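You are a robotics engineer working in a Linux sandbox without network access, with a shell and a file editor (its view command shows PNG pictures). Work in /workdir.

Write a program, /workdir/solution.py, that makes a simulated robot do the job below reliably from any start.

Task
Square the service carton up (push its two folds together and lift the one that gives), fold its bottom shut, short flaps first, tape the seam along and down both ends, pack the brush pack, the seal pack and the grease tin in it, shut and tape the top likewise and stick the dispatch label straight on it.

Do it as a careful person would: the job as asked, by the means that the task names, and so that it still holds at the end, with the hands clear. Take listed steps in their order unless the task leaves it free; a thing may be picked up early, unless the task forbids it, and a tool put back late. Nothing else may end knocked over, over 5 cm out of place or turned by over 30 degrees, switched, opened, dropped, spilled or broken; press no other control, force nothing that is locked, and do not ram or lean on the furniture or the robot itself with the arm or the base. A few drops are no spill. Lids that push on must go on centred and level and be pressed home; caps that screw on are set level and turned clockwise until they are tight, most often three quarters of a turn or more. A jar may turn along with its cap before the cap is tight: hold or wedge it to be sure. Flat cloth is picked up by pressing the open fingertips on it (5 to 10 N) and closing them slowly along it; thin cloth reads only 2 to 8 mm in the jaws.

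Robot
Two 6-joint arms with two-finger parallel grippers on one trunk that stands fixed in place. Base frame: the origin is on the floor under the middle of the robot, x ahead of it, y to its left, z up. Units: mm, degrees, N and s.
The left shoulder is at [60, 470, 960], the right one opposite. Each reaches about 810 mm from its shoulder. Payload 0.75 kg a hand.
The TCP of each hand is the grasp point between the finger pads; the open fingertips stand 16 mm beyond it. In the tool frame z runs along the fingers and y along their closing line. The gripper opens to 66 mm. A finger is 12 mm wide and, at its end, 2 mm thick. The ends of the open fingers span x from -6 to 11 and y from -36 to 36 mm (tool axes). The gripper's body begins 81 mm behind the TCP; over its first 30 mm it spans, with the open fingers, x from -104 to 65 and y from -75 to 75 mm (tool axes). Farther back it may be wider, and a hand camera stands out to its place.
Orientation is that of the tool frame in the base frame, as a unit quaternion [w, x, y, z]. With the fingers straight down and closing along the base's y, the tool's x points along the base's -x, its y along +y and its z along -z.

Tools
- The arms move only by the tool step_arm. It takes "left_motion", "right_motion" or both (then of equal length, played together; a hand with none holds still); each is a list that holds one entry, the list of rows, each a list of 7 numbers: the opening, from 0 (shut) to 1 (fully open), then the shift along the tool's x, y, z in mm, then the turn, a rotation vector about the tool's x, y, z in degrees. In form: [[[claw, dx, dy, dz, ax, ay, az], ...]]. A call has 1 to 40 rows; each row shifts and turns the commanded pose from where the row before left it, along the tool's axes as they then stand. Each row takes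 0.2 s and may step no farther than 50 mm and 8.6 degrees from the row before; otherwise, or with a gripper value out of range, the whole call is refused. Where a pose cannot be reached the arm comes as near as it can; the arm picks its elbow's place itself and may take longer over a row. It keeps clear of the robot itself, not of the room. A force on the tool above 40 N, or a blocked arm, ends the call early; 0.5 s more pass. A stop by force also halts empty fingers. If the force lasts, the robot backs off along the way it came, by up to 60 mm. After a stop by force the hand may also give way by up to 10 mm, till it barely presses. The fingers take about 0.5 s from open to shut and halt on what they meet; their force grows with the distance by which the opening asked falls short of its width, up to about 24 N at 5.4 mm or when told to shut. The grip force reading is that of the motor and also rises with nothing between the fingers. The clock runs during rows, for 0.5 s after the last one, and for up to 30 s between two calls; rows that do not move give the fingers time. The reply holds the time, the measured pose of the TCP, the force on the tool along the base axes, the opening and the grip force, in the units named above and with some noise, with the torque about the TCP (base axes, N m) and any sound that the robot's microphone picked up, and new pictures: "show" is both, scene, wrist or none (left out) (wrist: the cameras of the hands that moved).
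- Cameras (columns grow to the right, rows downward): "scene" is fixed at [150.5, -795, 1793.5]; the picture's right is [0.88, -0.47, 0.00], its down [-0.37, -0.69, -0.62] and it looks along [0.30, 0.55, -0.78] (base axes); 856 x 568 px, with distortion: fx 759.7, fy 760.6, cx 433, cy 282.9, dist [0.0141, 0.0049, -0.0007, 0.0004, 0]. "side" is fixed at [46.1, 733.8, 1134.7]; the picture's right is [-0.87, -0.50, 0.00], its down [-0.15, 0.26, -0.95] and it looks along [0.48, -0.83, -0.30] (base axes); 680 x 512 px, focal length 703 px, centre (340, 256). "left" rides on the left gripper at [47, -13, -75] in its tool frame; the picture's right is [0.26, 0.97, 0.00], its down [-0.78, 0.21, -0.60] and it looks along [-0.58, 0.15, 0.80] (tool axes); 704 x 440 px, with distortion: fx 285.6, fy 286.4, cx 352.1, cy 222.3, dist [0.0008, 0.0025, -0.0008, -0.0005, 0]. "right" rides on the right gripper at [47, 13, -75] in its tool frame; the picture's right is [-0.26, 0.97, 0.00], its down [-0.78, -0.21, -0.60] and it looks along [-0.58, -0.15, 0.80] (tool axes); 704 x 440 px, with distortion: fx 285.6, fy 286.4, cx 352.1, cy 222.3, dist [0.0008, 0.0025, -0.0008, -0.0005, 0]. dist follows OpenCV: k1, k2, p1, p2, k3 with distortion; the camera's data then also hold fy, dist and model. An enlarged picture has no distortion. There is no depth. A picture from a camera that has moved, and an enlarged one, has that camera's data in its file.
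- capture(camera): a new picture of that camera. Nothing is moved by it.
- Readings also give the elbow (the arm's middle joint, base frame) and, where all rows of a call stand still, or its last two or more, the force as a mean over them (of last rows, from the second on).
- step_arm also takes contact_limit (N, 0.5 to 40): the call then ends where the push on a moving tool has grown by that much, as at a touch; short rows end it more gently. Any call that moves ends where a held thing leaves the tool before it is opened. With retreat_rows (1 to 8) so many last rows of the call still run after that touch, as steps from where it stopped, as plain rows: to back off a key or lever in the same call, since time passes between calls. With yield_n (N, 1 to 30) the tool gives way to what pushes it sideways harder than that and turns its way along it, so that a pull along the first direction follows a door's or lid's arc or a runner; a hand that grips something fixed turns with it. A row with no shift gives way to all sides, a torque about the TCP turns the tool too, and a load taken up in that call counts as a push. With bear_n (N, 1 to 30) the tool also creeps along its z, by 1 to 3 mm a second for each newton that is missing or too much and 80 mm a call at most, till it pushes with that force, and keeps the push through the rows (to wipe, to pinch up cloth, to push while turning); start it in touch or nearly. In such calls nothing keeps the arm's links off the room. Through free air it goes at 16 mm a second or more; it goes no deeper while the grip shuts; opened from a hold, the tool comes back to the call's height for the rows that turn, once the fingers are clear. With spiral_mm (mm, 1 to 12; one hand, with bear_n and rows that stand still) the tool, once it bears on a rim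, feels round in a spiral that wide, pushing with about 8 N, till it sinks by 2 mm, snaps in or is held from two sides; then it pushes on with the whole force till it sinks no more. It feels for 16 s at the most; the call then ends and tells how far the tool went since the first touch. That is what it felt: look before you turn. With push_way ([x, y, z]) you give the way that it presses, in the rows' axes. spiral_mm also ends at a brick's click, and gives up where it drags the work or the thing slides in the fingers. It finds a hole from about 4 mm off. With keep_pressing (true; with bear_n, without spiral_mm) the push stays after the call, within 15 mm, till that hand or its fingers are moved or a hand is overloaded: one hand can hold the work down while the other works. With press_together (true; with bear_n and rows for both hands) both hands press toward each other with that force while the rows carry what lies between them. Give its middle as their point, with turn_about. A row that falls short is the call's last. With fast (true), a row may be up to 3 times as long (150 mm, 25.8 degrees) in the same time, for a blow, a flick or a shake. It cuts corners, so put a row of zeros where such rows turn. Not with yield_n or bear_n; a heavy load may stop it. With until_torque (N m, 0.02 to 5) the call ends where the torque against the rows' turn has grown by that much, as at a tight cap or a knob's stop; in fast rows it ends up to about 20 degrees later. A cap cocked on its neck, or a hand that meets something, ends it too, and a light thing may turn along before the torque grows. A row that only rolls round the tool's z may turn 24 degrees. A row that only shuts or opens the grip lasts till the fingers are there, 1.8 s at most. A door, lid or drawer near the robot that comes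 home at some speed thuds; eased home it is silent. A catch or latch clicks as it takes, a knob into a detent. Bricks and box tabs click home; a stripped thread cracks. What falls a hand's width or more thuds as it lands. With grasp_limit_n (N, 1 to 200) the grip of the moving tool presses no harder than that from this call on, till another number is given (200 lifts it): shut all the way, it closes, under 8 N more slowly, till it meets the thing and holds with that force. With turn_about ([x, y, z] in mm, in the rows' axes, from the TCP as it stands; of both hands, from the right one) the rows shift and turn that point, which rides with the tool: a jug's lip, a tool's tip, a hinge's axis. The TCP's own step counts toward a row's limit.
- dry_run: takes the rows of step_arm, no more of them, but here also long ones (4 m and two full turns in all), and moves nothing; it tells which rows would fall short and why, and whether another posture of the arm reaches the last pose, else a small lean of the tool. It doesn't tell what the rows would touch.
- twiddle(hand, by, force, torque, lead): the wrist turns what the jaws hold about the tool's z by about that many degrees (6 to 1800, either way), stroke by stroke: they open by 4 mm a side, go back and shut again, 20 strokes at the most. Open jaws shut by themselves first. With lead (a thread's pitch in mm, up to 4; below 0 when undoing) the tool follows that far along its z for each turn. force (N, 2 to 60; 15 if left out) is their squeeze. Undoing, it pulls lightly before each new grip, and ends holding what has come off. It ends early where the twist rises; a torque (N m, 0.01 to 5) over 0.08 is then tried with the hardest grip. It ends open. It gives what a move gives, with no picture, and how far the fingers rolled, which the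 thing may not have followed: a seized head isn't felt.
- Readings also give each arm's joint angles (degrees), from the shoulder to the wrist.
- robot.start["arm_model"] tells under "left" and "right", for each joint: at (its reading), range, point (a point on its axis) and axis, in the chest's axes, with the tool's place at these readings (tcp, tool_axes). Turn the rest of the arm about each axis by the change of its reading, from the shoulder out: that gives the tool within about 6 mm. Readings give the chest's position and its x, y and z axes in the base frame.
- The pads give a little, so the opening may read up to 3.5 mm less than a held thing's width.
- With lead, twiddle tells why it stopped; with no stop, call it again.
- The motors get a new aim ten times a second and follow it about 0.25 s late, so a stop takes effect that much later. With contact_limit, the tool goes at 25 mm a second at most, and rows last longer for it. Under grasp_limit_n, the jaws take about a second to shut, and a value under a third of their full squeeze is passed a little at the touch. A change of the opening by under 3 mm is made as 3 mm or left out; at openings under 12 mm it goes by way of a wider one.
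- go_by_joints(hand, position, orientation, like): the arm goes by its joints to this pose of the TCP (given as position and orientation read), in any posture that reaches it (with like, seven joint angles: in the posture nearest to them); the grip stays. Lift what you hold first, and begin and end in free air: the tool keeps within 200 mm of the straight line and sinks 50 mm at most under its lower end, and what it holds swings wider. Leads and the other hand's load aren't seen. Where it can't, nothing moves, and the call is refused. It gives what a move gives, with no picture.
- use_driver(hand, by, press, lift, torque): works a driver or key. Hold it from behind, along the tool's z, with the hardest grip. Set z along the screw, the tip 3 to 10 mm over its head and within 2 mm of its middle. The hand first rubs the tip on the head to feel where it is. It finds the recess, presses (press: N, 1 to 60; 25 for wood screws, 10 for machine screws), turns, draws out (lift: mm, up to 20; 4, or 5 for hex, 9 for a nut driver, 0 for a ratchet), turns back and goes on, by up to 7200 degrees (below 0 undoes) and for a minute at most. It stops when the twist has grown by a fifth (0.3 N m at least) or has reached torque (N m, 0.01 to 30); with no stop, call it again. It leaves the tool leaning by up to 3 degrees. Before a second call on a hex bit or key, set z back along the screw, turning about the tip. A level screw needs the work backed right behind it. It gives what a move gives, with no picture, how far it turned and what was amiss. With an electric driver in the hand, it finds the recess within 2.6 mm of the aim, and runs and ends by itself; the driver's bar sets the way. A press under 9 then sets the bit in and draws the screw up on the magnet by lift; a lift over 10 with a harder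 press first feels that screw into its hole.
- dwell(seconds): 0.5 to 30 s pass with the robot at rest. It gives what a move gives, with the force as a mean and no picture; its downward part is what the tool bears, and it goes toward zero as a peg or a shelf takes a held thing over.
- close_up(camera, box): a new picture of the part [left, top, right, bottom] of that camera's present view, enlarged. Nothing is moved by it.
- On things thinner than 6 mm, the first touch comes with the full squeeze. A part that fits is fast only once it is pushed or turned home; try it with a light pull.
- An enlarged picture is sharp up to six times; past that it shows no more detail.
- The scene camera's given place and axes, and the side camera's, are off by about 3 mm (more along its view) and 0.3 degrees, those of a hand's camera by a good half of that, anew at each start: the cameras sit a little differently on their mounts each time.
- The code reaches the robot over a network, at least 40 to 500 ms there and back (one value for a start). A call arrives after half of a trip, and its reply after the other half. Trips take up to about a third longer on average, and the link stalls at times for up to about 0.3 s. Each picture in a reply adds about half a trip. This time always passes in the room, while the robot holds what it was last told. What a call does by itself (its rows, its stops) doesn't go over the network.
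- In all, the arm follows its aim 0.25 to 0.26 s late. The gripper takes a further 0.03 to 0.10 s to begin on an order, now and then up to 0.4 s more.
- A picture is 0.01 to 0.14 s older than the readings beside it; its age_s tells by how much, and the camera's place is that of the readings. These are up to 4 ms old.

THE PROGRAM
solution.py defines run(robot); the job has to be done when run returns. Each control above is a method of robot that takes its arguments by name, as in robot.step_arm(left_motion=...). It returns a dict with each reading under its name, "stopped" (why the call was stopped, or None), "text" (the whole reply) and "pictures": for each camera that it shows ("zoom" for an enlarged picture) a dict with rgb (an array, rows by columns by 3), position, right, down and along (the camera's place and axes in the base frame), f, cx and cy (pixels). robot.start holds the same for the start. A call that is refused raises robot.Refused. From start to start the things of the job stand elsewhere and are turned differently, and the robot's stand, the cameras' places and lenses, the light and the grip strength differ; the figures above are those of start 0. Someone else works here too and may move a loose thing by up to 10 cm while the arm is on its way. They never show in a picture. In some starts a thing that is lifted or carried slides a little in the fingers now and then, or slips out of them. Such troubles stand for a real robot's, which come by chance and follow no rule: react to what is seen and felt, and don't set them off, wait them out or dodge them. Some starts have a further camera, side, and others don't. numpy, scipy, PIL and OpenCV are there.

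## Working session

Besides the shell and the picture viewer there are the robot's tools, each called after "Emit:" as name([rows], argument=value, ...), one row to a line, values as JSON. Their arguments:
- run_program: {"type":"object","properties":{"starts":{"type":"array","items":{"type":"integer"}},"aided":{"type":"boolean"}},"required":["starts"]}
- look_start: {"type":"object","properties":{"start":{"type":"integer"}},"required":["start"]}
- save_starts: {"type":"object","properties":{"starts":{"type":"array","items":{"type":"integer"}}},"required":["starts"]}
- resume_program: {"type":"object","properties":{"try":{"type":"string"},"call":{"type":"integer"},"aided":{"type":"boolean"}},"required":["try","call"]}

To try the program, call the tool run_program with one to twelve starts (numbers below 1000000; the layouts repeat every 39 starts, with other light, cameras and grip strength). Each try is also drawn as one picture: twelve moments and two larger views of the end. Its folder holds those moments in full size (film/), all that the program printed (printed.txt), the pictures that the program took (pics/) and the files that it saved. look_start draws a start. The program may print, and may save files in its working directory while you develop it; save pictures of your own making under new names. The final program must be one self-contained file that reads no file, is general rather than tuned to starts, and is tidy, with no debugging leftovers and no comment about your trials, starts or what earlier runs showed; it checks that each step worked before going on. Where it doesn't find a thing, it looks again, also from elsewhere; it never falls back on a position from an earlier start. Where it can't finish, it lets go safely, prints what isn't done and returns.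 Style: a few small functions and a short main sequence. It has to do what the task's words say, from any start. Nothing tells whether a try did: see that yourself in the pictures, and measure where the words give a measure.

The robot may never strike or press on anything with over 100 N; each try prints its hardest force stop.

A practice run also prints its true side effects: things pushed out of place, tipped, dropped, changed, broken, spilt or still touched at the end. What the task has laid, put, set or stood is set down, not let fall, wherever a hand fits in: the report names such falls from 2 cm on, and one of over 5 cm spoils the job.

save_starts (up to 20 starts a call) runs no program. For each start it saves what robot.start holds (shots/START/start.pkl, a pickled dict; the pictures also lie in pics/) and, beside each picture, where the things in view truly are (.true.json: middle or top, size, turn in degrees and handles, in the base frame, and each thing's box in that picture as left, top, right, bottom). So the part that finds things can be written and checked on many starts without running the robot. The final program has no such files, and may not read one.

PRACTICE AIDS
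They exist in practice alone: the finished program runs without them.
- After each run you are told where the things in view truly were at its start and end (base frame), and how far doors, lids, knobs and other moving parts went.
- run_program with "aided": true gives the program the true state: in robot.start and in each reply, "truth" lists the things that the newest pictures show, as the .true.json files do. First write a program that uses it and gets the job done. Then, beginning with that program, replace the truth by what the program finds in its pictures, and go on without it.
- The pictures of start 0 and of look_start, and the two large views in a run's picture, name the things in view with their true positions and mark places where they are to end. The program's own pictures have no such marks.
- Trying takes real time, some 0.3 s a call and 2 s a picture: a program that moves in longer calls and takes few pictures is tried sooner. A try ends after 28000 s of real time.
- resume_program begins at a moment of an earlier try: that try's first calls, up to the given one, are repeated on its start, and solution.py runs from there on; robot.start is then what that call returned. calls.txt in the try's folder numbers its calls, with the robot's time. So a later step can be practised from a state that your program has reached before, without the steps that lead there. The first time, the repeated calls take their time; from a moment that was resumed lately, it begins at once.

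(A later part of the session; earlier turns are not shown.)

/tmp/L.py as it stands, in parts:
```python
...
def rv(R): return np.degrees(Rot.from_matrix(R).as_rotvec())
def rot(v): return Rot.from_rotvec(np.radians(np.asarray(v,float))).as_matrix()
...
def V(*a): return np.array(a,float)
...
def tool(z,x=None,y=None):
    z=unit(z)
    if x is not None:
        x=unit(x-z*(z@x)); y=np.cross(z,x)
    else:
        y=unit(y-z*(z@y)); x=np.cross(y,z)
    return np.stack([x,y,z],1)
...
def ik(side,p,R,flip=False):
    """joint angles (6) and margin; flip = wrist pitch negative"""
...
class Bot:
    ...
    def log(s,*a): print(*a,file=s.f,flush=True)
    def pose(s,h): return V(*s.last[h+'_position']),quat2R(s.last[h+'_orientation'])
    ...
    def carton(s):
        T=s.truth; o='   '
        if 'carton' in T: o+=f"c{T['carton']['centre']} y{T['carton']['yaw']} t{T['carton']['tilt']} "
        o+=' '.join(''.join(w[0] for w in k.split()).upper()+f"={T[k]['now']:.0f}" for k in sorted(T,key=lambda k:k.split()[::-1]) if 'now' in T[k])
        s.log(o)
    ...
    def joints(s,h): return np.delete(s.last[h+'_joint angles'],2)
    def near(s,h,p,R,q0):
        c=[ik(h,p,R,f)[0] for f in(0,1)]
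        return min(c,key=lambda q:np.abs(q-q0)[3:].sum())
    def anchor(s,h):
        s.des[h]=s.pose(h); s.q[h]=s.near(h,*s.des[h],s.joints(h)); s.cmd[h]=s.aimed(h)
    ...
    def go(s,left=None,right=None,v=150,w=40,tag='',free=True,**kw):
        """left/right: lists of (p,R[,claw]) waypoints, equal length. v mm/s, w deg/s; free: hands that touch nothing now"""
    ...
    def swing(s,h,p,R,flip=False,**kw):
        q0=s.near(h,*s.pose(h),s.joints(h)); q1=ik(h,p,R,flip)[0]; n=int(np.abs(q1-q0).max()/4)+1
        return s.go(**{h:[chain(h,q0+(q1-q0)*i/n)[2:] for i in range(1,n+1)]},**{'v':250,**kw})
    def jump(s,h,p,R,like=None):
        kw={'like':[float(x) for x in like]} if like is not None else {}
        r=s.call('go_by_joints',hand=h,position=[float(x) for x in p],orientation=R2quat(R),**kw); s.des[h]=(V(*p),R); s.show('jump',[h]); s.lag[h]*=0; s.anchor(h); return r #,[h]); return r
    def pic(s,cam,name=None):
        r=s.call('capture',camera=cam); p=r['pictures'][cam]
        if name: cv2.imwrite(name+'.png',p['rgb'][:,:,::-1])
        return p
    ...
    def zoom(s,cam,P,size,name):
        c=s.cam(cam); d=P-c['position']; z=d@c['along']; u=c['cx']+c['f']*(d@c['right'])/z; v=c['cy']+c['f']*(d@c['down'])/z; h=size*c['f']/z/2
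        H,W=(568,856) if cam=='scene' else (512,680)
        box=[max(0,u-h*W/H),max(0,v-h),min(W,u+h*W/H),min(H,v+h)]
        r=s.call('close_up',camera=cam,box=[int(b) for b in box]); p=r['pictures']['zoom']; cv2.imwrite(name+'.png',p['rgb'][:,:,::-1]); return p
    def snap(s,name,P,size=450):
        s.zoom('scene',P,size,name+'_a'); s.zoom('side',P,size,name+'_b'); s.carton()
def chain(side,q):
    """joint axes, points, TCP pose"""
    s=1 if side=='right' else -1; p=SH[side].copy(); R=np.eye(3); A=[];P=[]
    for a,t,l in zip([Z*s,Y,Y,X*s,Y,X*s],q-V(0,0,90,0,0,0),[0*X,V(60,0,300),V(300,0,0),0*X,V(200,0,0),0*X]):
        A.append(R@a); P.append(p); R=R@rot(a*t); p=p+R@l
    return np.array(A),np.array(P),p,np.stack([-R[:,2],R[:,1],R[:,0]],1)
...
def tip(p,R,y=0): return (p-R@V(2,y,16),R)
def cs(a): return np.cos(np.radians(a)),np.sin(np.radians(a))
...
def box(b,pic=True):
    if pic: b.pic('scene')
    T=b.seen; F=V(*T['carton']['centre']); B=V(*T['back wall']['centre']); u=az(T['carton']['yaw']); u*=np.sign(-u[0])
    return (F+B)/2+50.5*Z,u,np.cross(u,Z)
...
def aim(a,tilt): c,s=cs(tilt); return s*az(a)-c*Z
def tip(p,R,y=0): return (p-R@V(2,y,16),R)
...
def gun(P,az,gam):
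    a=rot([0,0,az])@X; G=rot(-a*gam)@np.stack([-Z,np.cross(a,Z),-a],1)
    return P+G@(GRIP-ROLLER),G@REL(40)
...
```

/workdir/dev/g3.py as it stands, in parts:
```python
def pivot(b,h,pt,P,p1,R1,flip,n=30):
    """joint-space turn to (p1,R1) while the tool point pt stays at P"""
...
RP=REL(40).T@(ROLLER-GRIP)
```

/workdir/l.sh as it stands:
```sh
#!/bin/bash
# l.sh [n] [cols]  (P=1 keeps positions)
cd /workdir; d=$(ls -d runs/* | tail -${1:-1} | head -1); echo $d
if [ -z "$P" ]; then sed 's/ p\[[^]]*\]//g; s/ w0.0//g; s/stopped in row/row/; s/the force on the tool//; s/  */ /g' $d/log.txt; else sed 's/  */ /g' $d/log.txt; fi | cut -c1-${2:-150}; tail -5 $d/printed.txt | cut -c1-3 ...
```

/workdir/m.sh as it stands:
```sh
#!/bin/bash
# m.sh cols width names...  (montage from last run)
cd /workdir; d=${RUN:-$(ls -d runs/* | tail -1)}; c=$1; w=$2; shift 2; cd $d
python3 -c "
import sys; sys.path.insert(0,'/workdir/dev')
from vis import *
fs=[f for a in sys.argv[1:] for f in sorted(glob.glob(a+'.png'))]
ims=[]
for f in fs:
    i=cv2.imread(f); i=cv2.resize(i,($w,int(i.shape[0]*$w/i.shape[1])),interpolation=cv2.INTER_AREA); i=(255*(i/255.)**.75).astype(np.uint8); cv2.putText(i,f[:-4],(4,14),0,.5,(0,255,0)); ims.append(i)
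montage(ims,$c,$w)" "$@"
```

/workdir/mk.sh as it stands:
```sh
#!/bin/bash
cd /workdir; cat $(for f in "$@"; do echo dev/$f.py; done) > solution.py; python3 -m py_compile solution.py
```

View /tmp/m.png

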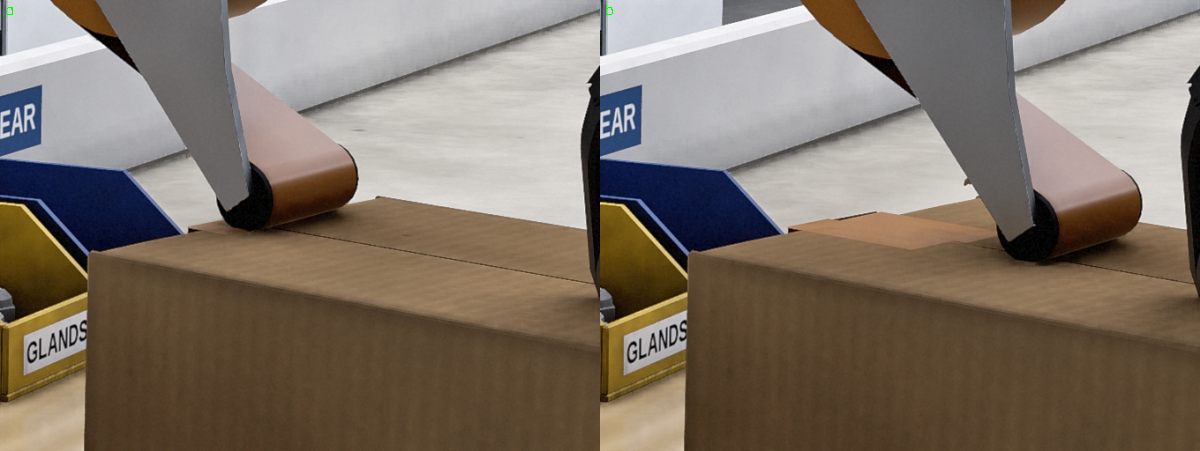

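```bash
cd /workdir; cat > dev/t7.py <<'E'
def run(robot):
    b=Bot(robot); b.claw['right']=0; b.push['left']=-18*Z; b.anchor('left'); C,u,l=box(b); A=np.degrees(np.arctan2(u[1],u[0]))-90
    def G(s,z,ro=0,F=0,y=0):
        P=C+s*u+y*l+(z-6)*Z; p,R=gun(P,A,0); M=rot(u*ro); return (P+M@(p-P),M@R,0,-F*Z)
    def st(tag):
        b.pic('side'); t=b.truth.get('red tape gun')
        if t:
            c=V(*t['centre']); h=V(*t['handles'][0]); g=np.degrees(np.arctan2((h-c)@u,(h-c)[2]))-11.2; c_,s_=cs(g); ro=np.degrees(np.arctan2((h-c)@l,(h-c)[2]))
            print(tag,'gam',round(g),'lean',round(ro,1),'roller',V((c-C)@u-141.5*s_+50.5*c_,(c-C)@l-141.5*cs(ro)[1],(c-C)[2]-141.5*c_-50.5*s_),t['tilt'],'F',b.last['right_wrist_force'],file=open('o.txt','a'))
    b.swing('right',*gun(V(500,-380,980),A,0),v=120); b.go(right=G(-100,50),v=100)
    for s,ro in((-102,0),(-30,4),(-102,8),(-30,-4),(-102,4),(-30,0)):
        b.go(right=G(s,35,ro),v=60); b.go(right=G(s,20,ro),v=30); st(f'free {ro}')
        for k,F in enumerate((0,3,6,9,12,15,18,22)):
            r=b.go(right=G(s+k+1,14,ro,F),v=20,free=False)
            if 'heard' in r['text']: break
        st(f'   F{F} '+' '.join(x for x in r['text'].split('\n') if 'heard' in x)); b.go(right=G(s+k,35,ro),v=40,free=False)
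    b.zoom('side',C-60*u,160,'a')
E
./mk.sh lib0 h0 g0 g3 t7
```

```text
(no output)
```

Emit:
resume_program(try="043_start1", call=191, aided=true)

```text
start 1: the program ran to its end; ended at 791 s after 53 calls; force stops 0; side effects: sk carton back bottom is still touched; sk carton front bottom is still touched; sk gun is still touched; picture: runs/050_start1/film.png
truly, at the start (base frame, mm): service carton middle [435.0, -66.0, 742.0], turned -100.0 degrees; brush pack middle [335.0, 120.0, 755.0], turned 16.0 degrees; service carton inside top [391.0, -59.0, 818.0], turned -100.0 degrees; seal pack middle [433.0, 399.0, 753.0], turned -142.0 degrees; grease tin middle [553.0, 334.0, 757.0], turned 23.0 degrees; dispatch label middle [525.0, 218.0, 815.0], turned -91.0 degrees; label feeder middle [551.0, 217.0, 777.0], turned -91.0 degrees; service carton front bottom flap middle [348.0, -51.0, 742.0], turned to 0.0 degrees (shut 90.0, open 0.0); service carton back bottom flap middle [322.0, -199.0, 751.0], turned to 0.0 degrees (shut 90.0, open 0.0); service carton left bottom flap middle [358.0, -17.0, 748.0], turned to 0.0 degrees (shut 90.0, open 0.0); service carton back wall middle [410.0, -214.0, 751.0], turned to 178.0 degrees (shut 90.0, open 0.0); service carton left wall middle [441.0, -32.0, 748.0], turned to 2.0 degrees (shut 90.0, open 0.0); service carton right bottom flap middle [320.0, -234.0, 744.0], turned to -0.0 degrees (shut 90.0, open 0.0); service carton right wall middle [404.0, -249.0, 744.0], turned to 2.0 degrees (shut 90.0, open 0.0); service carton front top flap middle [523.0, -81.0, 742.0], turned to 0.0 degrees (shut 90.0, open 0.0); service carton left top flap middle [525.0, -46.0, 748.0], turned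 to 0.0 degrees (shut 90.0, open 0.0)
truly, at the end (base frame, mm): service carton middle [416.0, -94.0, 866.0], turned 165.0 degrees; brush pack middle [335.0, 120.0, 755.0], turned 16.0 degrees; service carton inside top [396.0, -168.0, 911.0], turned 165.0 degrees; seal pack middle [433.0, 399.0, 753.0], turned -142.0 degrees; grease tin middle [553.0, 334.0, 757.0], turned 23.0 degrees; dispatch label middle [525.0, 218.0, 815.0], turned -91.0 degrees; service carton right bottom flap middle [322.0, -150.0, 913.0], turned to 90.0 degrees (shut 90.0, open 0.0); red tape gun middle [467.0, -191.0, 1097.0], turned -153.0 degrees; service carton back bottom flap middle [381.0, -204.0, 917.0], turned to 90.3 degrees (shut 90.0, open 0.0); service carton right wall middle [286.0, -138.0, 866.0], turned to 87.9 degrees (shut 90.0, open 0.0); service carton front bottom flap middle [406.0, -131.0, 917.0], turned to 90.3 degrees (shut 90.0, open 0.0); service carton back wall middle [371.0, -241.0, 866.0], turned to 92.1 degrees (shut 90.0, open 0.0); service carton right top flap middle [286.0, -138.0, 781.0], turned to 0.0 degrees (shut 90.0, open 0.0); service carton back top flap middle [371.0, -239.0, 778.0], turned to 3.0 degrees (shut 90.0, open 0.0); service carton front top flap middle [416.0, -94.0, 778.0], turned to -0.0 degrees (shut 90.0, open 0.0); service carton left wall middle [501.0, -197.0, 866.0], turned to 87.9 degrees (shut 90.0, open 0.0)
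truly, parts that move: service carton front bottom flap turns from 90 (shut) to 0 (open) degrees: 0 at the start, 0 to 90.3 on the way, 90.3 at the end; service carton back bottom flap turns from 90 (shut) to 0 (open) degrees: 0 at the start, 0 to 90.3 on the way, 90.3 at the end; service carton left bottom flap turns from 90 (shut) to 0 (open) degrees: 0 at the start, 0 to 90 on the way, 90 at the end; service carton back wall turns from 90 (shut) to 0 (open) degrees: 178 at the start, 92.1 to 178 on the way, 92.1 at the end; service carton left wall turns from 90 (shut) to 0 (open) degrees: 2 at the start, 2 to 87.9 on the way, 87.9 at the end; service carton right bottom flap turns from 90 (shut) to 0 (open) degrees: -0 at the start, -0 to 90 on the way, 90 at the end; service carton right wall turns from 90 (shut) to 0 (open) degrees: 2 at the start, 2 to 87.9 on the way, 87.9 at the end; service carton front top flap turns from 90 (shut) to 0 (open) degrees: 0 at the start, -0.6 to 0 on the way, -0 at the end
```

```bash
cd /workdir; cat runs/050*/o.txt; tail -3 runs/050*/printed.txt
```

```text
free 0 gam -2 lean 0.6 roller [-100.8   -3.8   19.5] 89 F [12.6, 2.5, -0.6]
   F6 heard: rip gam -2 lean 0.6 roller [-95.5  -3.1  14.5] 89 F [8.0, 1.1, 1.5]
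free 4 gam -1 lean 4.9 roller [-27.9  -3.3  23. ] 85 F [10.1, 2.7, -0.3]
   F9 heard: snap, rip gam -2 lean 5.1 roller [-20.7  -5.3  15.5] 85 F [6.1, 2.8, 2.3]
free 8 gam -2 lean 9.5 roller [-99.8  -3.1  14.6] 81 F [14.7, 4.6, 1.4]
   F3 heard: snap, rip gam -1 lean 8.7 roller [-97.7  -1.1  14.2] 81 F [12.1, 4.4, 4.5]
free -4 gam -1 lean -3.3 roller [-27.8  -4.7  22.2] 93 F [9.6, 2.9, -1.5]
   F6 heard: snap, rip gam -1 lean -3.3 roller [-24.1  -3.6  15.3] 93 F [8.0, 1.8, 1.8]
free 4 gam -2 lean 4.5 roller [-100.    -0.    18.7] 85 F [11.5, 1.5, -0.6]
   F3 heard: snap, rip gam -2 lean 4.5 roller [-97.8   0.4  15.7] 86 F [10.4, 3.0, 1.5]
free 0 gam -2 lean 0.6 roller [-27.6  -3.8  24.4] 89 F [9.4, 3.6, -0.6]
   F9 heard: snap, rip gam -2 lean 0.7 roller [-19.9  -4.8  15.1] 89 F [8.8, 2.2, 3.1]
```

```bash
cd /workdir; cat > dev/t8.py <<'E'
def run(robot):
    b=Bot(robot); b.claw['right']=0; b.push['left']=-18*Z; b.anchor('left'); C,u,l=box(b); A=np.degrees(np.arctan2(u[1],u[0]))-90
    G=lambda s,z,g=0,F=0*Z:(*gun(C+s*u+(z-6)*Z+4*l,A,g),0,F)
    def st():
        b.pic('side'); t=b.truth.get('red tape gun'); p,R=b.pose('right')
        if t:
            c=V(*t['centre']); h=V(*t['handles'][0]); g=np.degrees(np.arctan2((h-c)@u,(h-c)[2]))-11.2; c_,s_=cs(g)
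            b.log('     gun gam',round(g),'roller',V((c-C)@u-141.5*s_+50.5*c_,(c-C)@l,(c-C)[2]-141.5*c_-50.5*s_),t['tilt'],'q',b.joints('right'))
    b.swing('right',*gun(V(500,-380,980),A,0),v=120); b.go(right=G(-145,40),v=100); b.go(right=G(-140,-40),v=60); b.go(right=G(-130,-40),v=30)
    b.go(right=G(-76,-40),v=25,free=False)
    b.go(right=[G(-76,-4)],v=25,free=False)
    b.go(right=[G(-100,6),G(-106,12),G(-102,14,-3,-20*Z)],v=25,free=False); st()
    b.go(right=G(-25,14,-5,-20*Z),v=30,free=False); st(); b.zoom('side',C-80*u,160,'b')
    p,R=b.pose('left'); RL=tool(aim(-70,42),x=-Z); L=lambda z,F=0:(*tip(C+62*l+10*u+z*Z,RL),0,-F*Z)
    b.go(left=[(p,R),(p+45*Z,R),(p+45*Z+70*l,R,0),L(30)],v=80,free=False); b.go(left=[L(3),L(3,18)],v=40); b.carton()
    for s,F in((0,18),(25,16),(50,14),(75,12),(104,10)): b.go(right=G(s,14,-5,-F*Z),v=40,free=False,tag=f'F{F}'); st()
    b.go(right=G(108,45,0),v=40,free=False); st(); b.snap('d',C+0*u,300)
    b.go(right=G(108,45,12)); p,R=G(108,50,62)[:2]; q=ik('right',p,R,True)[0]; b.log(q)
    r=b.jump('right',p,R,np.insert(q,2,0)); st(); b.log(r['text'][-300:]); b.snap('e',C+110*u,260)
E
./mk.sh lib0 h0 g0 g3 t8
```

```text
(no output)
```

Emit:
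resume_program(try="043_start1", call=191, aided=true)

```text
start 1: the program crashed; ended at 781 s after 32 calls; force stops 0; side effects: sk carton right is still touched; sk carton front bottom is still touched; sk gun is still touched; picture: runs/051_start1/film.png
truly, at the start (base frame, mm): service carton middle [435.0, -66.0, 742.0], turned -100.0 degrees; brush pack middle [335.0, 120.0, 755.0], turned 16.0 degrees; service carton inside top [391.0, -59.0, 818.0], turned -100.0 degrees; seal pack middle [433.0, 399.0, 753.0], turned -142.0 degrees; grease tin middle [553.0, 334.0, 757.0], turned 23.0 degrees; dispatch label middle [525.0, 218.0, 815.0], turned -91.0 degrees; label feeder middle [551.0, 217.0, 777.0], turned -91.0 degrees; service carton front bottom flap middle [348.0, -51.0, 742.0], turned to 0.0 degrees (shut 90.0, open 0.0); service carton back bottom flap middle [322.0, -199.0, 751.0], turned to 0.0 degrees (shut 90.0, open 0.0); service carton left bottom flap middle [358.0, -17.0, 748.0], turned to 0.0 degrees (shut 90.0, open 0.0); service carton back wall middle [410.0, -214.0, 751.0], turned to 178.0 degrees (shut 90.0, open 0.0); service carton left wall middle [441.0, -32.0, 748.0], turned to 2.0 degrees (shut 90.0, open 0.0); service carton right bottom flap middle [320.0, -234.0, 744.0], turned to -0.0 degrees (shut 90.0, open 0.0); service carton right wall middle [404.0, -249.0, 744.0], turned to 2.0 degrees (shut 90.0, open 0.0); service carton front top flap middle [523.0, -81.0, 742.0], turned to 0.0 degrees (shut 90.0, open 0.0); service carton left top flap middle [525.0, -46.0, 748.0], turned to 0.0 degrees (shut 90.0, open 0.0)
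truly, at the end (base frame, mm): service carton middle [332.0, -63.0, 866.0], turned 163.0 degrees; brush pack middle [335.0, 120.0, 755.0], turned 16.0 degrees; service carton inside top [309.0, -136.0, 911.0], turned 163.0 degrees; seal pack middle [433.0, 399.0, 753.0], turned -142.0 degrees; grease tin middle [553.0, 334.0, 757.0], turned 23.0 degrees; dispatch label middle [525.0, 218.0, 815.0], turned -91.0 degrees; service carton left bottom flap middle [378.0, -156.0, 913.0], turned to 89.8 degrees (shut 90.0, open 0.0); service carton front bottom flap middle [321.0, -99.0, 917.0], turned to 90.1 degrees (shut 90.0, open 0.0); red tape gun middle [309.0, -149.0, 1077.0], turned -9.0 degrees; service carton left wall middle [414.0, -169.0, 866.0], turned to 87.8 degrees (shut 90.0, open 0.0); service carton back bottom flap middle [293.0, -171.0, 917.0], turned to 90.0 degrees (shut 90.0, open 0.0); service carton right bottom flap middle [236.0, -115.0, 913.0], turned to 89.8 degrees (shut 90.0, open 0.0); service carton left top flap middle [414.0, -169.0, 781.0], turned to -0.0 degrees (shut 90.0, open 0.0); service carton back wall middle [282.0, -208.0, 866.0], turned to 92.2 degrees (shut 90.0, open 0.0); service carton front top flap middle [332.0, -64.0, 778.0], turned to 1.2 degrees (shut 90.0, open 0.0); service carton right wall middle [200.0, -102.0, 866.0], turned to 87.8 degrees (shut 90.0, open 0.0)
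truly, parts that move: service carton front bottom flap turns from 90 (shut) to 0 (open) degrees: 0 at the start, 0 to 90.3 on the way, 90.1 at the end; service carton back bottom flap turns from 90 (shut) to 0 (open) degrees: 0 at the start, 0 to 90.3 on the way, 90 at the end; service carton left bottom flap turns from 90 (shut) to 0 (open) degrees: 0 at the start, 0 to 90 on the way, 89.8 at the end; service carton back wall turns from 90 (shut) to 0 (open) degrees: 178 at the start, 92.1 to 178 on the way, 92.2 at the end; service carton left wall turns from 90 (shut) to 0 (open) degrees: 2 at the start, 2 to 87.9 on the way, 87.8 at the end; service carton right bottom flap turns from 90 (shut) to 0 (open) degrees: -0 at the start, -0 to 90 on the way, 89.8 at the end; service carton right wall turns from 90 (shut) to 0 (open) degrees: 2 at the start, 2 to 87.9 on the way, 87.8 at the end; service carton front top flap turns from 90 (shut) to 0 (open) degrees: 0 at the start, -0.6 to 1.2 on the way, 1.2 at the end
Traceback (most recent call last):
  File "solution.py", line 187, in run
    r=b.jump('right',p,R,np.insert(q,2,0)); st(); b.log(r['text'][-300:]); b.snap('e',C+110*u,260)
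  File "solution.py", line 112, in jump
    r=s.call('go_by_joints',hand=h,position=[float(x) for x in p],orientation=R2quat(R),**kw); s.des[h]=(V(*p),R); s.show('jump',[h]); s.lag[h]*=0; s.anchor(h); return r #,[h]); return r
  File "solution.py", line 47, in call
    r=getattr(s.r,name)(**kw); s.n+=1; s.note(r)
Refused: it found no way there; nothing moved
```

```bash
cd /workdir; ./l.sh 1 200 | tail -n +6; ./m.sh 3 520 b 'd_*' 'e_*'
```

```text
#6 t754 R e[ 4.5 -3.9 3.6] r3.1 F[14.9 1. -3.2] w24.8
 >> heard: rip
#7 t756 R e[ 3.2 -3.8 1.6] r3.2 F[ 4.8 -1.4 -9.1] w25.0
 >> heard: rip
#8 t759 R e[ 3.6 -7.7 -26.4] r3.3 F[-8.1 -3.4 -7.5] w23.0
 >> heard: rip
 gun gam 1 roller [-123.1 -5.5 -17. ] 91 q [ 15.1 21.7 68.9 43.9 70.5 112.4]
#10 t762 R e[ 7.2 -10.8 -29.4] r4.4 F[18.8 0.8 -3. ] w26.3
 >> heard: rip
 gun gam 10 roller [-88.8 -9.4 -26.7] 83 q [ 19.7 10.3 86.1 44. 63.6 111.6]
#14 t767 L e[ -1.1 0.5 -15.6] r1.2 F[-7.7 10.8 -1.4]
#15 t769 L e[ 1. 0.5 -0.4] r0.3 F[ 10.3 -10. 23.5]
 c[332.0, -64.0, 866.0] y163.0 t90 BBF=90 FBF=90 LBF=90 RBF=90 BTF=1 FTF=0 BW=92 LW=88 RW=88
#16 F18 t770 R e[ 2.7 -7.1 -25.3] r3.5 F[13.5 2.2 -2.5] w23.0
 gun gam 3 roller [-33.4 -7.8 -25.2] 88 q [ 22.3 6.1 91.3 44.4 61.5 113.7]
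#18 F16 t772 R e[ 3.1 -7.8 -21.5] r4.4 F[13.7 1.6 -2.6] w25.2
 gun gam 9 roller [-31. -8.6 -23.2] 84 q [ 24.7 1.9 95.8 43.8 58.8 113.7]
#20 F14 t774 R e[ 9. -11.1 -18.1] r5.9 F[17.7 1.9 -3. ] w27.7
 gun gam 14 roller [-32.3 -11. -20.1] 82 q [ 26.8 -1.6 99.5 42.7 56.1 113.8]
#22 F12 t775 R e[ 9.2 -11.3 -12.7] r7.3 F[19.5 0.9 -2.2] w33.7
 gun gam 21 roller [-31.9 -10.6 -12.7] 80 q [ 29.8 -5.5 103.1 41.5 53.7 115.1]
#24 F10 t777 R e[ 10.1 -10.8 -8.4] r8.7 F[19.3 1.3 -1.4] w40.0
 gun gam 28 roller [-30.3 -10.9 -4. ] 76 q [ 33.8 -9.6 107. 39.8 50.3 117.5]
#26 t779 R e[-6. 0.2 2.8] r1.9 F[ 0.6 0.4 -8.4] w22.0
 >> heard: snap
 gun gam -4 roller [123.1 -3.1 15.4] 91 q [ 40.5 -14.8 104.4 33.2 50.1 132.3]
 c[332.0, -63.0, 866.0] y163.0 t90 BBF=90 FBF=90 LBF=90 RBF=90 FTF=1 LTF=-0 BW=92 LW=88 RW=88
#31 t780 R e[-1.4 -0.2 5.6] r1.1 F[4.3 4.8 4. ] w21.8
[102.6 -12.6 128.4 96. -59.6 42.3]
           ~~~~~~~~~~~~^^
Refused: it found no way there; nothing moved
```

View /tmp/m.png

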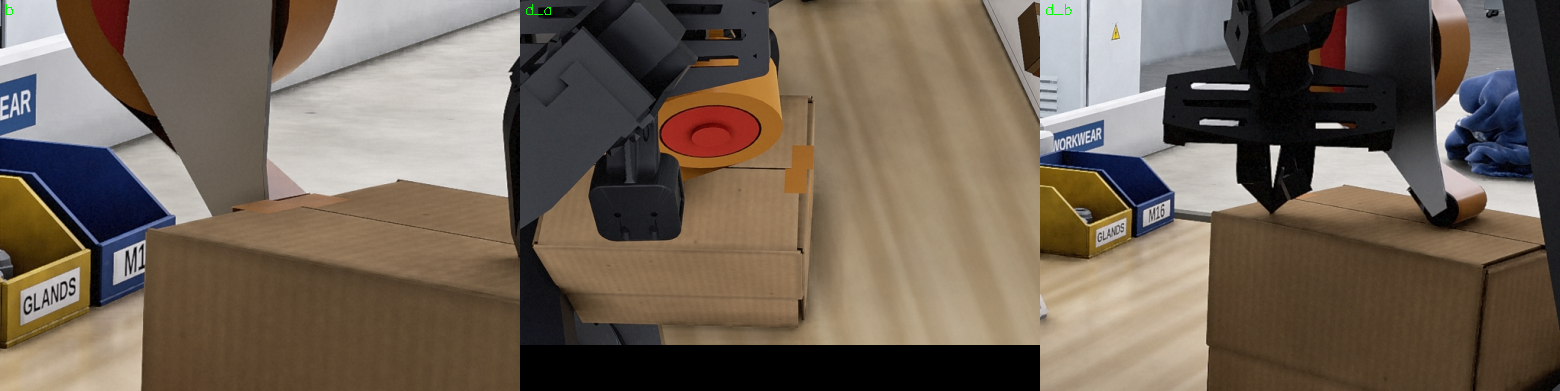

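```bash
cd /workdir; python3 - <<'E'
s=open('dev/t8.py').read()
s=s.replace("""    b.go(right=[G(-76,-4)],v=25,free=False)
    b.go(right=[G(-100,6),G(-106,12),G(-102,14,-3,-20*Z)],v=25,free=False); st()
""","""    b.go(right=[G(-76,-10),G(-125,-10)],v=30,free=False); st()
    b.go(right=[G(-125,25),G(-95,28,-5)],v=50); b.go(right=[G(-95,14,-5),G(-95,14,-5,-20*Z)],v=25); st()
""")
s=s[:s.index("    b.go(right=G(108,45,12))")]
s+='''    b.go(right=G(108,70,12)); q0=b.near('right',*b.pose('right'),b.joints('right'))
    for j6 in(8,):
        q=q0.copy(); q[4]=j6; q[2]-=10; b.go(right=[chain('right',q0+(q-q0)*k)[2:] for k in np.linspace(0,1,10)]); b.log(b.joints('right'))
    q=b.near('right',*b.pose('right'),b.joints('right'))
    for steps in([-2]*8,[-4]*4,[-8]*2,[-16],[-30]):
      for miss in(0,1,3):
        p,R=chain('right',q)[2:]; rows=[]; qq=q.copy()
        for d in steps:
            qq[4]+=d; p1,R1=chain('right',qq)[2:]; R1=R1@rot(V(miss,0,0)); rows.append([0.,*map(float,R.T@(p1-p)),*map(float,rv(R.T@R1))]); p,R=p1,R1
        r=robot.dry_run(right_motion=[rows]); b.log(steps,miss,r['text'][:330].replace('\\n','|'))
'''
open('dev/t8.py','w').write(s)
E
./mk.sh lib0 h0 g0 g3 t8
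```

```text
(no output)
```

Emit:
resume_program(try="043_start1", call=191, aided=true)

```text
start 1: the program ran to its end; ended at 787 s after 49 calls; force stops 0; side effects: sk carton front bottom is still touched; sk gun is still touched; picture: runs/052_start1/film.png
truly, at the start (base frame, mm): service carton middle [435.0, -66.0, 742.0], turned -100.0 degrees; brush pack middle [335.0, 120.0, 755.0], turned 16.0 degrees; service carton inside top [391.0, -59.0, 818.0], turned -100.0 degrees; seal pack middle [433.0, 399.0, 753.0], turned -142.0 degrees; grease tin middle [553.0, 334.0, 757.0], turned 23.0 degrees; dispatch label middle [525.0, 218.0, 815.0], turned -91.0 degrees; label feeder middle [551.0, 217.0, 777.0], turned -91.0 degrees; service carton front bottom flap middle [348.0, -51.0, 742.0], turned to 0.0 degrees (shut 90.0, open 0.0); service carton back bottom flap middle [322.0, -199.0, 751.0], turned to 0.0 degrees (shut 90.0, open 0.0); service carton left bottom flap middle [358.0, -17.0, 748.0], turned to 0.0 degrees (shut 90.0, open 0.0); service carton back wall middle [410.0, -214.0, 751.0], turned to 178.0 degrees (shut 90.0, open 0.0); service carton left wall middle [441.0, -32.0, 748.0], turned to 2.0 degrees (shut 90.0, open 0.0); service carton right bottom flap middle [320.0, -234.0, 744.0], turned to -0.0 degrees (shut 90.0, open 0.0); service carton right wall middle [404.0, -249.0, 744.0], turned to 2.0 degrees (shut 90.0, open 0.0); service carton front top flap middle [523.0, -81.0, 742.0], turned to 0.0 degrees (shut 90.0, open 0.0); service carton left top flap middle [525.0, -46.0, 748.0], turned to 0.0 degrees (shut 90.0, open 0.0)
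truly, at the end (base frame, mm): service carton middle [417.0, -92.0, 866.0], turned 165.0 degrees; brush pack middle [335.0, 120.0, 755.0], turned 16.0 degrees; service carton inside top [397.0, -166.0, 911.0], turned 165.0 degrees; seal pack middle [433.0, 399.0, 753.0], turned -142.0 degrees; grease tin middle [553.0, 334.0, 757.0], turned 23.0 degrees; dispatch label middle [525.0, 218.0, 815.0], turned -91.0 degrees; service carton front bottom flap middle [407.0, -129.0, 917.0], turned to 90.3 degrees (shut 90.0, open 0.0); red tape gun middle [362.0, -126.0, 1341.0], turned 27.0 degrees; service carton right bottom flap middle [323.0, -148.0, 913.0], turned to 90.0 degrees (shut 90.0, open 0.0); service carton back bottom flap middle [381.0, -202.0, 917.0], turned to 90.3 degrees (shut 90.0, open 0.0); service carton left bottom flap middle [465.0, -184.0, 913.0], turned to 90.0 degrees (shut 90.0, open 0.0); service carton right wall middle [286.0, -137.0, 866.0], turned to 87.9 degrees (shut 90.0, open 0.0); service carton back wall middle [371.0, -239.0, 866.0], turned to 92.1 degrees (shut 90.0, open 0.0); service carton front top flap middle [416.0, -93.0, 778.0], turned to 1.4 degrees (shut 90.0, open 0.0); service carton left wall middle [502.0, -195.0, 866.0], turned to 87.9 degrees (shut 90.0, open 0.0); service carton right top flap middle [286.0, -136.0, 782.0], turned to 0.0 degrees (shut 90.0, open 0.0)
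truly, parts that move: service carton front bottom flap turns from 90 (shut) to 0 (open) degrees: 0 at the start, 0 to 90.4 on the way, 90.3 at the end; service carton back bottom flap turns from 90 (shut) to 0 (open) degrees: 0 at the start, 0 to 90.3 on the way, 90.3 at the end; service carton left bottom flap turns from 90 (shut) to 0 (open) degrees: 0 at the start, 0 to 90.2 on the way, 90 at the end; service carton back wall turns from 90 (shut) to 0 (open) degrees: 178 at the start, 92.1 to 178 on the way, 92.1 at the end; service carton left wall turns from 90 (shut) to 0 (open) degrees: 2 at the start, 2 to 87.9 on the way, 87.9 at the end; service carton right bottom flap turns from 90 (shut) to 0 (open) degrees: -0 at the start, -0 to 90.3 on the way, 90 at the end; service carton right wall turns from 90 (shut) to 0 (open) degrees: 2 at the start, 2 to 87.9 on the way, 87.9 at the end; service carton front top flap turns from 90 (shut) to 0 (open) degrees: 0 at the start, -0.6 to 1.4 on the way, 1.4 at the end
```

```bash
cd /workdir; ./l.sh 1 330 | tail -n +6; ./m.sh 3 520 b 'd_*' 'e_*'
```

```text
#6 t754 R e[ 4.1 -4.3 4.9] r3.1 F[15. 1. -3.1] w25.0
 >> heard: rip
#7 t757 R e[-2.5 -0.5 9.7] r0.7 F[-10.7 -3.3 -7.5] w22.5
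 >> heard: rip
 gun gam 3 roller [-133.9 1.7 -3.1] 93 q [ 15.2 20.4 69.8 46.1 66.6 109.7]
#9 t759 R e[ 0.1 1.7 -4.5] r0.6 F[ 6.3 1.9 -3. ] w22.3
#10 t761 R e[-0.3 -2.9 1.6] r0.9 F[ 8.2 2.8 14. ] w22.1
 >> heard: rip
 gun gam -6 roller [-96.3 -1.1 14.5] 92 q [ 15. 20.5 67.3 46.9 71.8 116.1]
#12 t764 R e[-1.9 -2.9 -0.8] r1.5 F[ 8.1 2.5 15. ] w22.0
 >> heard: rip, rip
 gun gam -7 roller [-19.3 -3. 14.5] 90 q [ 20. 8.2 85.3 47.1 64.6 116. ]
#16 t769 L e[ -0.8 0.6 -16.2] r1.5 F[-8. 10.5 -2.6]
 >> heard: rip
#17 t771 L e[ 0.6 0.1 -0.2] r0.4 F[ 9.7 -11.2 23.6]
 c[416.0, -94.0, 866.0] y165.0 t90 BBF=90 FBF=90 LBF=90 RBF=90 FTF=-0 RTF=0 BW=92 LW=88 RW=88
#18 F18 t772 R e[-2.2 -3.2 -0. ] r1.0 F[ 7.3 0.2 11.1] w22.0
 >> heard: rip
 gun gam -7 roller [ 4.7 -2.5 15. ] 90 q [ 22.3 4.1 90.6 46.7 61.9 116.3]
#20 F16 t774 R e[-1.8 -3.3 0.4] r0.6 F[ 7.3 0.6 11. ] w22.0
 >> heard: rip
 gun gam -7 roller [29.1 -2.9 14.8] 89 q [ 24.6 0.6 94.7 46.1 60. 117.3]
#22 F14 t775 R e[-3.1 -3.2 1.1] r0.5 F[8.1 0.8 9.6] w22.0
 >> heard: rip
 gun gam -6 roller [52.6 -2.3 15.1] 90 q [ 27.5 -3.3 99.2 45.3 57.1 118.8]
#24 F12 t777 R e[-2.1 -3. 1.4] r0.4 F[7.5 1.8 9.1] w22.0
 >> heard: rip
 gun gam -6 roller [77.1 -2.8 15. ] 90 q [ 30.5 -6.6 102.8 44.4 54.7 120.8]
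#26 F10 t779 R e[-2.7 -2.9 2.1] r0.6 F[6. 2.7 7.9] w22.0
 >> heard: rip
 gun gam -6 roller [105.2 -2.3 14.5] 89 q [ 34.5 -10.3 106.5 42.6 52.1 124.2]
#28 t780 R e[-1.9 -0.9 0.6] r1.2 F[ 1.5 0.3 -8.6] w22.0
 gun gam 0 roller [109.5 -0.6 43.2] 89 q [ 39.5 -14.1 103.9 34.2 51. 131.4]
 c[417.0, -93.0, 866.0] y165.0 t90 BBF=90 FBF=90 LBF=90 RBF=90 FTF=1 RTF=0 BW=92 LW=88 RW=88
#33 t782 R e[-1.7 1. 1.9] r0.4 F[ 3.3 2.7 -4.1] w22.0
#34 t785 R e[-3.6 1.7 -2.5] r1.2 F[ 0.7 0.9 -6.8] w22.1
 >> heard: snap
[ 51.7 -19.7 94.2 18.7 8.8 141.9]
[-2, -2, -2, -2, -2, -2, -2, -2] 0 every row is in reach
[-2, -2, -2, -2, -2, -2, -2, -2] 1 right hand would fall short: row 5, 6, 7, 8 (row 5: the arm can't take that pose from this posture; short by 5.0 mm and 2.0 degrees; another posture of the arm reaches the last pose)
[-2, -2, -2, -2, -2, -2, -2, -2] 3 every row is in reach
[-4, -4, -4, -4] 0 every row is in reach
[-4, -4, -4, -4] 1 right hand would fall short: row 3, 4 (row 3: the arm can't take that pose from this posture; short by 12.0 mm and 4.0 degrees; another posture of the arm reaches the last pose)
[-4, -4, -4, -4] 3 every row is in reach
[-8, -8] 0 every row is in reach
[-8, -8] 1 right hand would fall short: row 1, 2 (row 1: the arm can't take that pose from this posture; short by 3.0 mm and 1.0 degrees; another posture of the arm reaches the last pose)
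[-8, -8] 3 every row is in reach
[-16] 0 every row is in reach
[-16] 1 every row is in reach
[-16] 3 right hand would fall short: row 1 (row 1: the arm can't take that pose from this posture; short by 32.0 mm and 8.0 degrees; another posture of the arm reaches the last pose)
[-30] 0 every row is in reach
[-30] 1 every row is in reach
[-30] 3 right hand would fall short: row 1 (row 1: the arm can't take that pose from this posture; short by 76.0 mm and 21.0 degrees; another posture of the arm reaches the last pose)
```

View /tmp/m.png

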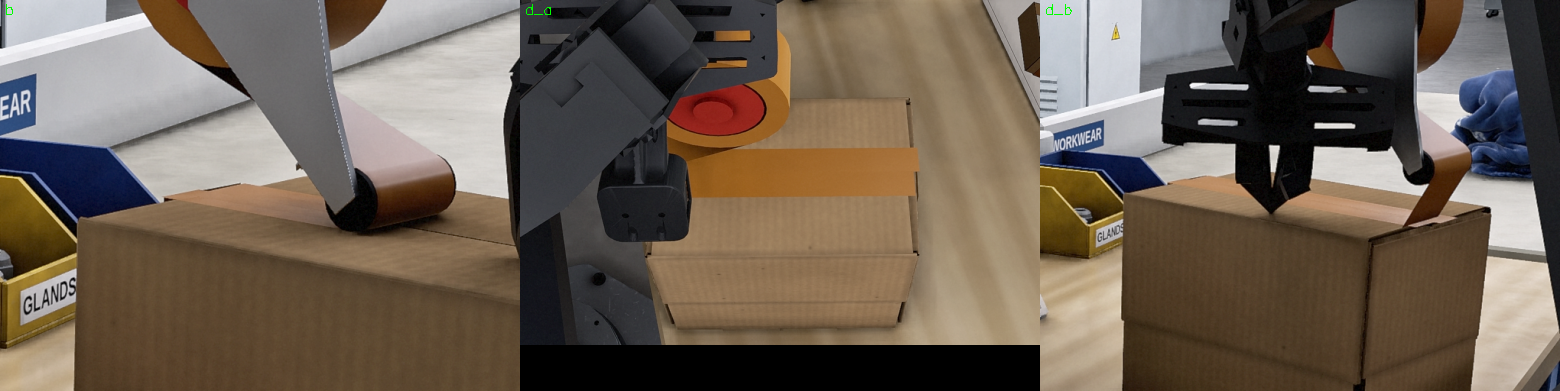

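```bash
cd /workdir
cat > dev/t9.py <<'E'
def run(robot):
    b=Bot(robot); b.claw['right']=0; b.push['left']=-18*Z; b.anchor('left'); C,u,l=box(b); A=np.degrees(np.arctan2(u[1],u[0]))-90
    G=lambda s,z,g=0,F=0*Z:(*gun(C+s*u+(z-6)*Z+4*l,A,g),0,F)
    def st():
        b.pic('side'); t=b.truth.get('red tape gun'); p,R=b.pose('right')
        if t:
            c=V(*t['centre']); h=V(*t['handles'][0]); g=np.degrees(np.arctan2((h-c)@u,(h-c)[2]))-11.2; c_,s_=cs(g)
            b.log('     gun gam',round(g),'roller',V((c-C)@u-141.5*s_+50.5*c_,(c-C)@l,(c-C)[2]-141.5*c_-50.5*s_),t['tilt'],'q',b.joints('right'))
    P=C+108*u+45*Z; W=pivot(b,'right',RP,P,*gun(P,A,66),True,40); Q=[]; q=b.q['right']
    for w in W: q=b.near('right',*w,q); Q.append(q)
    i=max(k for k,q in enumerate(Q) if q[4]>7); j=min(k for k,q in enumerate(Q) if q[4]<-7)
    b.go(right=W[:i+1],v=200); st(); b.snap('a',C+110*u,400)
    r=b.jump('right',*W[j],np.insert(Q[j],2,0)); st()
    b.go(right=W[j+1:],v=200); st(); b.snap('b',C+110*u,400)
    b.go(right=[G(140,35,68),G(140,-12,72)],v=60); st()
    b.go(right=[G(124,-12,72),G(110,-12,74,-6*u)],v=25); st()
    b.go(right=G(110,-55,74,-6*u),v=25,free=False); st(); b.snap('c',C+110*u,260)
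    for g in(55,45,35,25): b.go(right=G(112,-55,g,-4*u),v=60,w=15,free=False); st()
    b.snap('d',C+110*u,260)
E
./mk.sh lib0 h0 g0 g3 t9
```

```text
(no output)
```

Emit:
resume_program(try="052_start1", call=219, aided=true)

```text
start 1: the program ran to its end; ended at 806 s after 31 calls; force stops 0; side effects: sk carton front bottom is still touched; sk gun is still touched; picture: runs/053_start1/film.png
truly, at the start (base frame, mm): service carton middle [435.0, -66.0, 742.0], turned -100.0 degrees; brush pack middle [335.0, 120.0, 755.0], turned 16.0 degrees; service carton inside top [391.0, -59.0, 818.0], turned -100.0 degrees; seal pack middle [433.0, 399.0, 753.0], turned -142.0 degrees; grease tin middle [553.0, 334.0, 757.0], turned 23.0 degrees; dispatch label middle [525.0, 218.0, 815.0], turned -91.0 degrees; label feeder middle [551.0, 217.0, 777.0], turned -91.0 degrees; service carton front bottom flap middle [348.0, -51.0, 742.0], turned to 0.0 degrees (shut 90.0, open 0.0); service carton back bottom flap middle [322.0, -199.0, 751.0], turned to 0.0 degrees (shut 90.0, open 0.0); service carton left bottom flap middle [358.0, -17.0, 748.0], turned to 0.0 degrees (shut 90.0, open 0.0); service carton back wall middle [410.0, -214.0, 751.0], turned to 178.0 degrees (shut 90.0, open 0.0); service carton left wall middle [441.0, -32.0, 748.0], turned to 2.0 degrees (shut 90.0, open 0.0); service carton right bottom flap middle [320.0, -234.0, 744.0], turned to -0.0 degrees (shut 90.0, open 0.0); service carton right wall middle [404.0, -249.0, 744.0], turned to 2.0 degrees (shut 90.0, open 0.0); service carton front top flap middle [523.0, -81.0, 742.0], turned to 0.0 degrees (shut 90.0, open 0.0); service carton left top flap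 middle [525.0, -46.0, 748.0], turned to 0.0 degrees (shut 90.0, open 0.0)
truly, at the end (base frame, mm): service carton middle [424.0, -84.0, 866.0], turned 172.0 degrees; brush pack middle [335.0, 120.0, 755.0], turned 16.0 degrees; service carton inside top [414.0, -160.0, 911.0], turned 172.0 degrees; seal pack middle [433.0, 399.0, 753.0], turned -142.0 degrees; grease tin middle [553.0, 334.0, 757.0], turned 23.0 degrees; dispatch label middle [525.0, 218.0, 815.0], turned -91.0 degrees; service carton front bottom flap middle [419.0, -122.0, 917.0], turned to 90.3 degrees (shut 90.0, open 0.0); red tape gun middle [265.0, -137.0, 1010.0], turned -49.0 degrees; service carton right bottom flap middle [338.0, -151.0, 913.0], turned to 90.0 degrees (shut 90.0, open 0.0); service carton back bottom flap middle [403.0, -198.0, 917.0], turned to 90.2 degrees (shut 90.0, open 0.0); service carton left bottom flap middle [484.0, -169.0, 913.0], turned to 90.0 degrees (shut 90.0, open 0.0); service carton right wall middle [300.0, -145.0, 866.0], turned to 87.9 degrees (shut 90.0, open 0.0); service carton back wall middle [398.0, -236.0, 866.0], turned to 92.1 degrees (shut 90.0, open 0.0); service carton front top flap middle [424.0, -86.0, 778.0], turned to 2.6 degrees (shut 90.0, open 0.0); service carton left wall middle [522.0, -175.0, 866.0], turned to 87.9 degrees (shut 90.0, open 0.0); service carton right top flap middle [300.0, -145.0, 781.0], turned to 0.0 degrees (shut 90.0, open 0.0)
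truly, parts that move: service carton front bottom flap turns from 90 (shut) to 0 (open) degrees: 0 at the start, 0 to 90.4 on the way, 90.3 at the end; service carton back bottom flap turns from 90 (shut) to 0 (open) degrees: 0 at the start, 0 to 90.3 on the way, 90.2 at the end; service carton left bottom flap turns from 90 (shut) to 0 (open) degrees: 0 at the start, 0 to 90.2 on the way, 90 at the end; service carton back wall turns from 90 (shut) to 0 (open) degrees: 178 at the start, 92.1 to 178 on the way, 92.1 at the end; service carton left wall turns from 90 (shut) to 0 (open) degrees: 2 at the start, 2 to 87.9 on the way, 87.9 at the end; service carton right bottom flap turns from 90 (shut) to 0 (open) degrees: -0 at the start, -0 to 90.3 on the way, 90 at the end; service carton right wall turns from 90 (shut) to 0 (open) degrees: 2 at the start, 2 to 87.9 on the way, 87.9 at the end; service carton front top flap turns from 90 (shut) to 0 (open) degrees: 0 at the start, -0.6 to 2.7 on the way, 2.6 at the end
```

```bash
cd /workdir; ./l.sh 1 230 | grep -v '^ c\['; ./m.sh 4 400 'a_*' 'b_*' 'c_*' 'd_*'
```

```text
runs/053_start1
pivot [ 39.6 -14.2 104.1 33.9 51. 131.6] [105. -10.1 129.7 92.9 -63.2 44.7]
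#2 t784 R e[-4.6 0.7 8.7] r2.3 F[ 3.1 5.3 -0.8] w22.0
 gun gam 27 roller [101.8 -65.1 41.5] 115 q [ 56.2 -45.2 143.1 59.7 5.9 95.6]
#8 jump t786 R e[ 1. 3.1 -9.8] r1.9 F[ 2.4 5.2 -0.7] w22.0
 gun gam 33 roller [101.6 -70.9 14.1] 114 q [ 67. -45.7 149.5 63.1 -8.3 88.7]
#10 t791 R e[-0.7 -3.3 -2.4] r0.7 F[ 3.2 -5.2 -5.3] w22.1
 gun gam 66 roller [101.6 -11.3 36.7] 89 q [105.5 -9.9 130.3 92.5 -64.2 45.5]
#14 t794 R e[ 2.8 -0.8 0.7] r0.3 F[-0.2 1.1 -1.3] w22.1
 gun gam 72 roller [128.1 -4.6 -23. ] 89 q [112. 7.1 131.3 87. -72.1 61.2]
#16 t796 R e[-6.5 3.3 1.6] r2.9 F[-13.9 3.8 1.2] w22.3
 >> heard: rip
 gun gam 71 roller [112.5 -4.1 -30.4] 92 q [109.1 6.9 134.2 82.2 -70.7 66. ]
#18 t798 R e[ 7. -2. 0.9] r1.6 F[-3.4 2.3 -0.6] w23.8
 >> heard: rip
 gun gam 66 roller [108.8 -14.3 -85. ] 91 q [107.4 15.1 135.8 79.3 -73. 74. ]
#22 t801 R e[ 4.4 -0.7 -0.5] r1.4 F[-1.4 -0.4 -9.6] w23.6
 gun gam 46 roller [123.2 -11.2 -82.8] 86 q [ 98.1 -3.9 136.5 86.3 -53. 66.1]
#24 t803 R e[ 3.7 -0.8 -0.5] r1.2 F[-1.6 1.2 -8.7] w23.4
 gun gam 37 roller [124.2 -7.7 -76.7] 86 q [ 89.8 -11.8 135.8 93.1 -40.4 59.3]
#26 t804 R e[-1.2 1.1 3.1] r1.2 F[-6.4 1.3 -5.8] w23.4
 gun gam 25 roller [138.4 -6.5 -69. ] 85 q [ 80. -17.2 133.5 108.3 -27.3 45.6]
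#28 t806 R e[-2.6 3.1 7.6] r2.1 F[-5.9 2.2 -1.9] w23.8
 gun gam 14 roller [146.2 -4.9 -56.1] 83 q [ 67.8 -19.3 130.3 146.3 -16.9 9.9]
```

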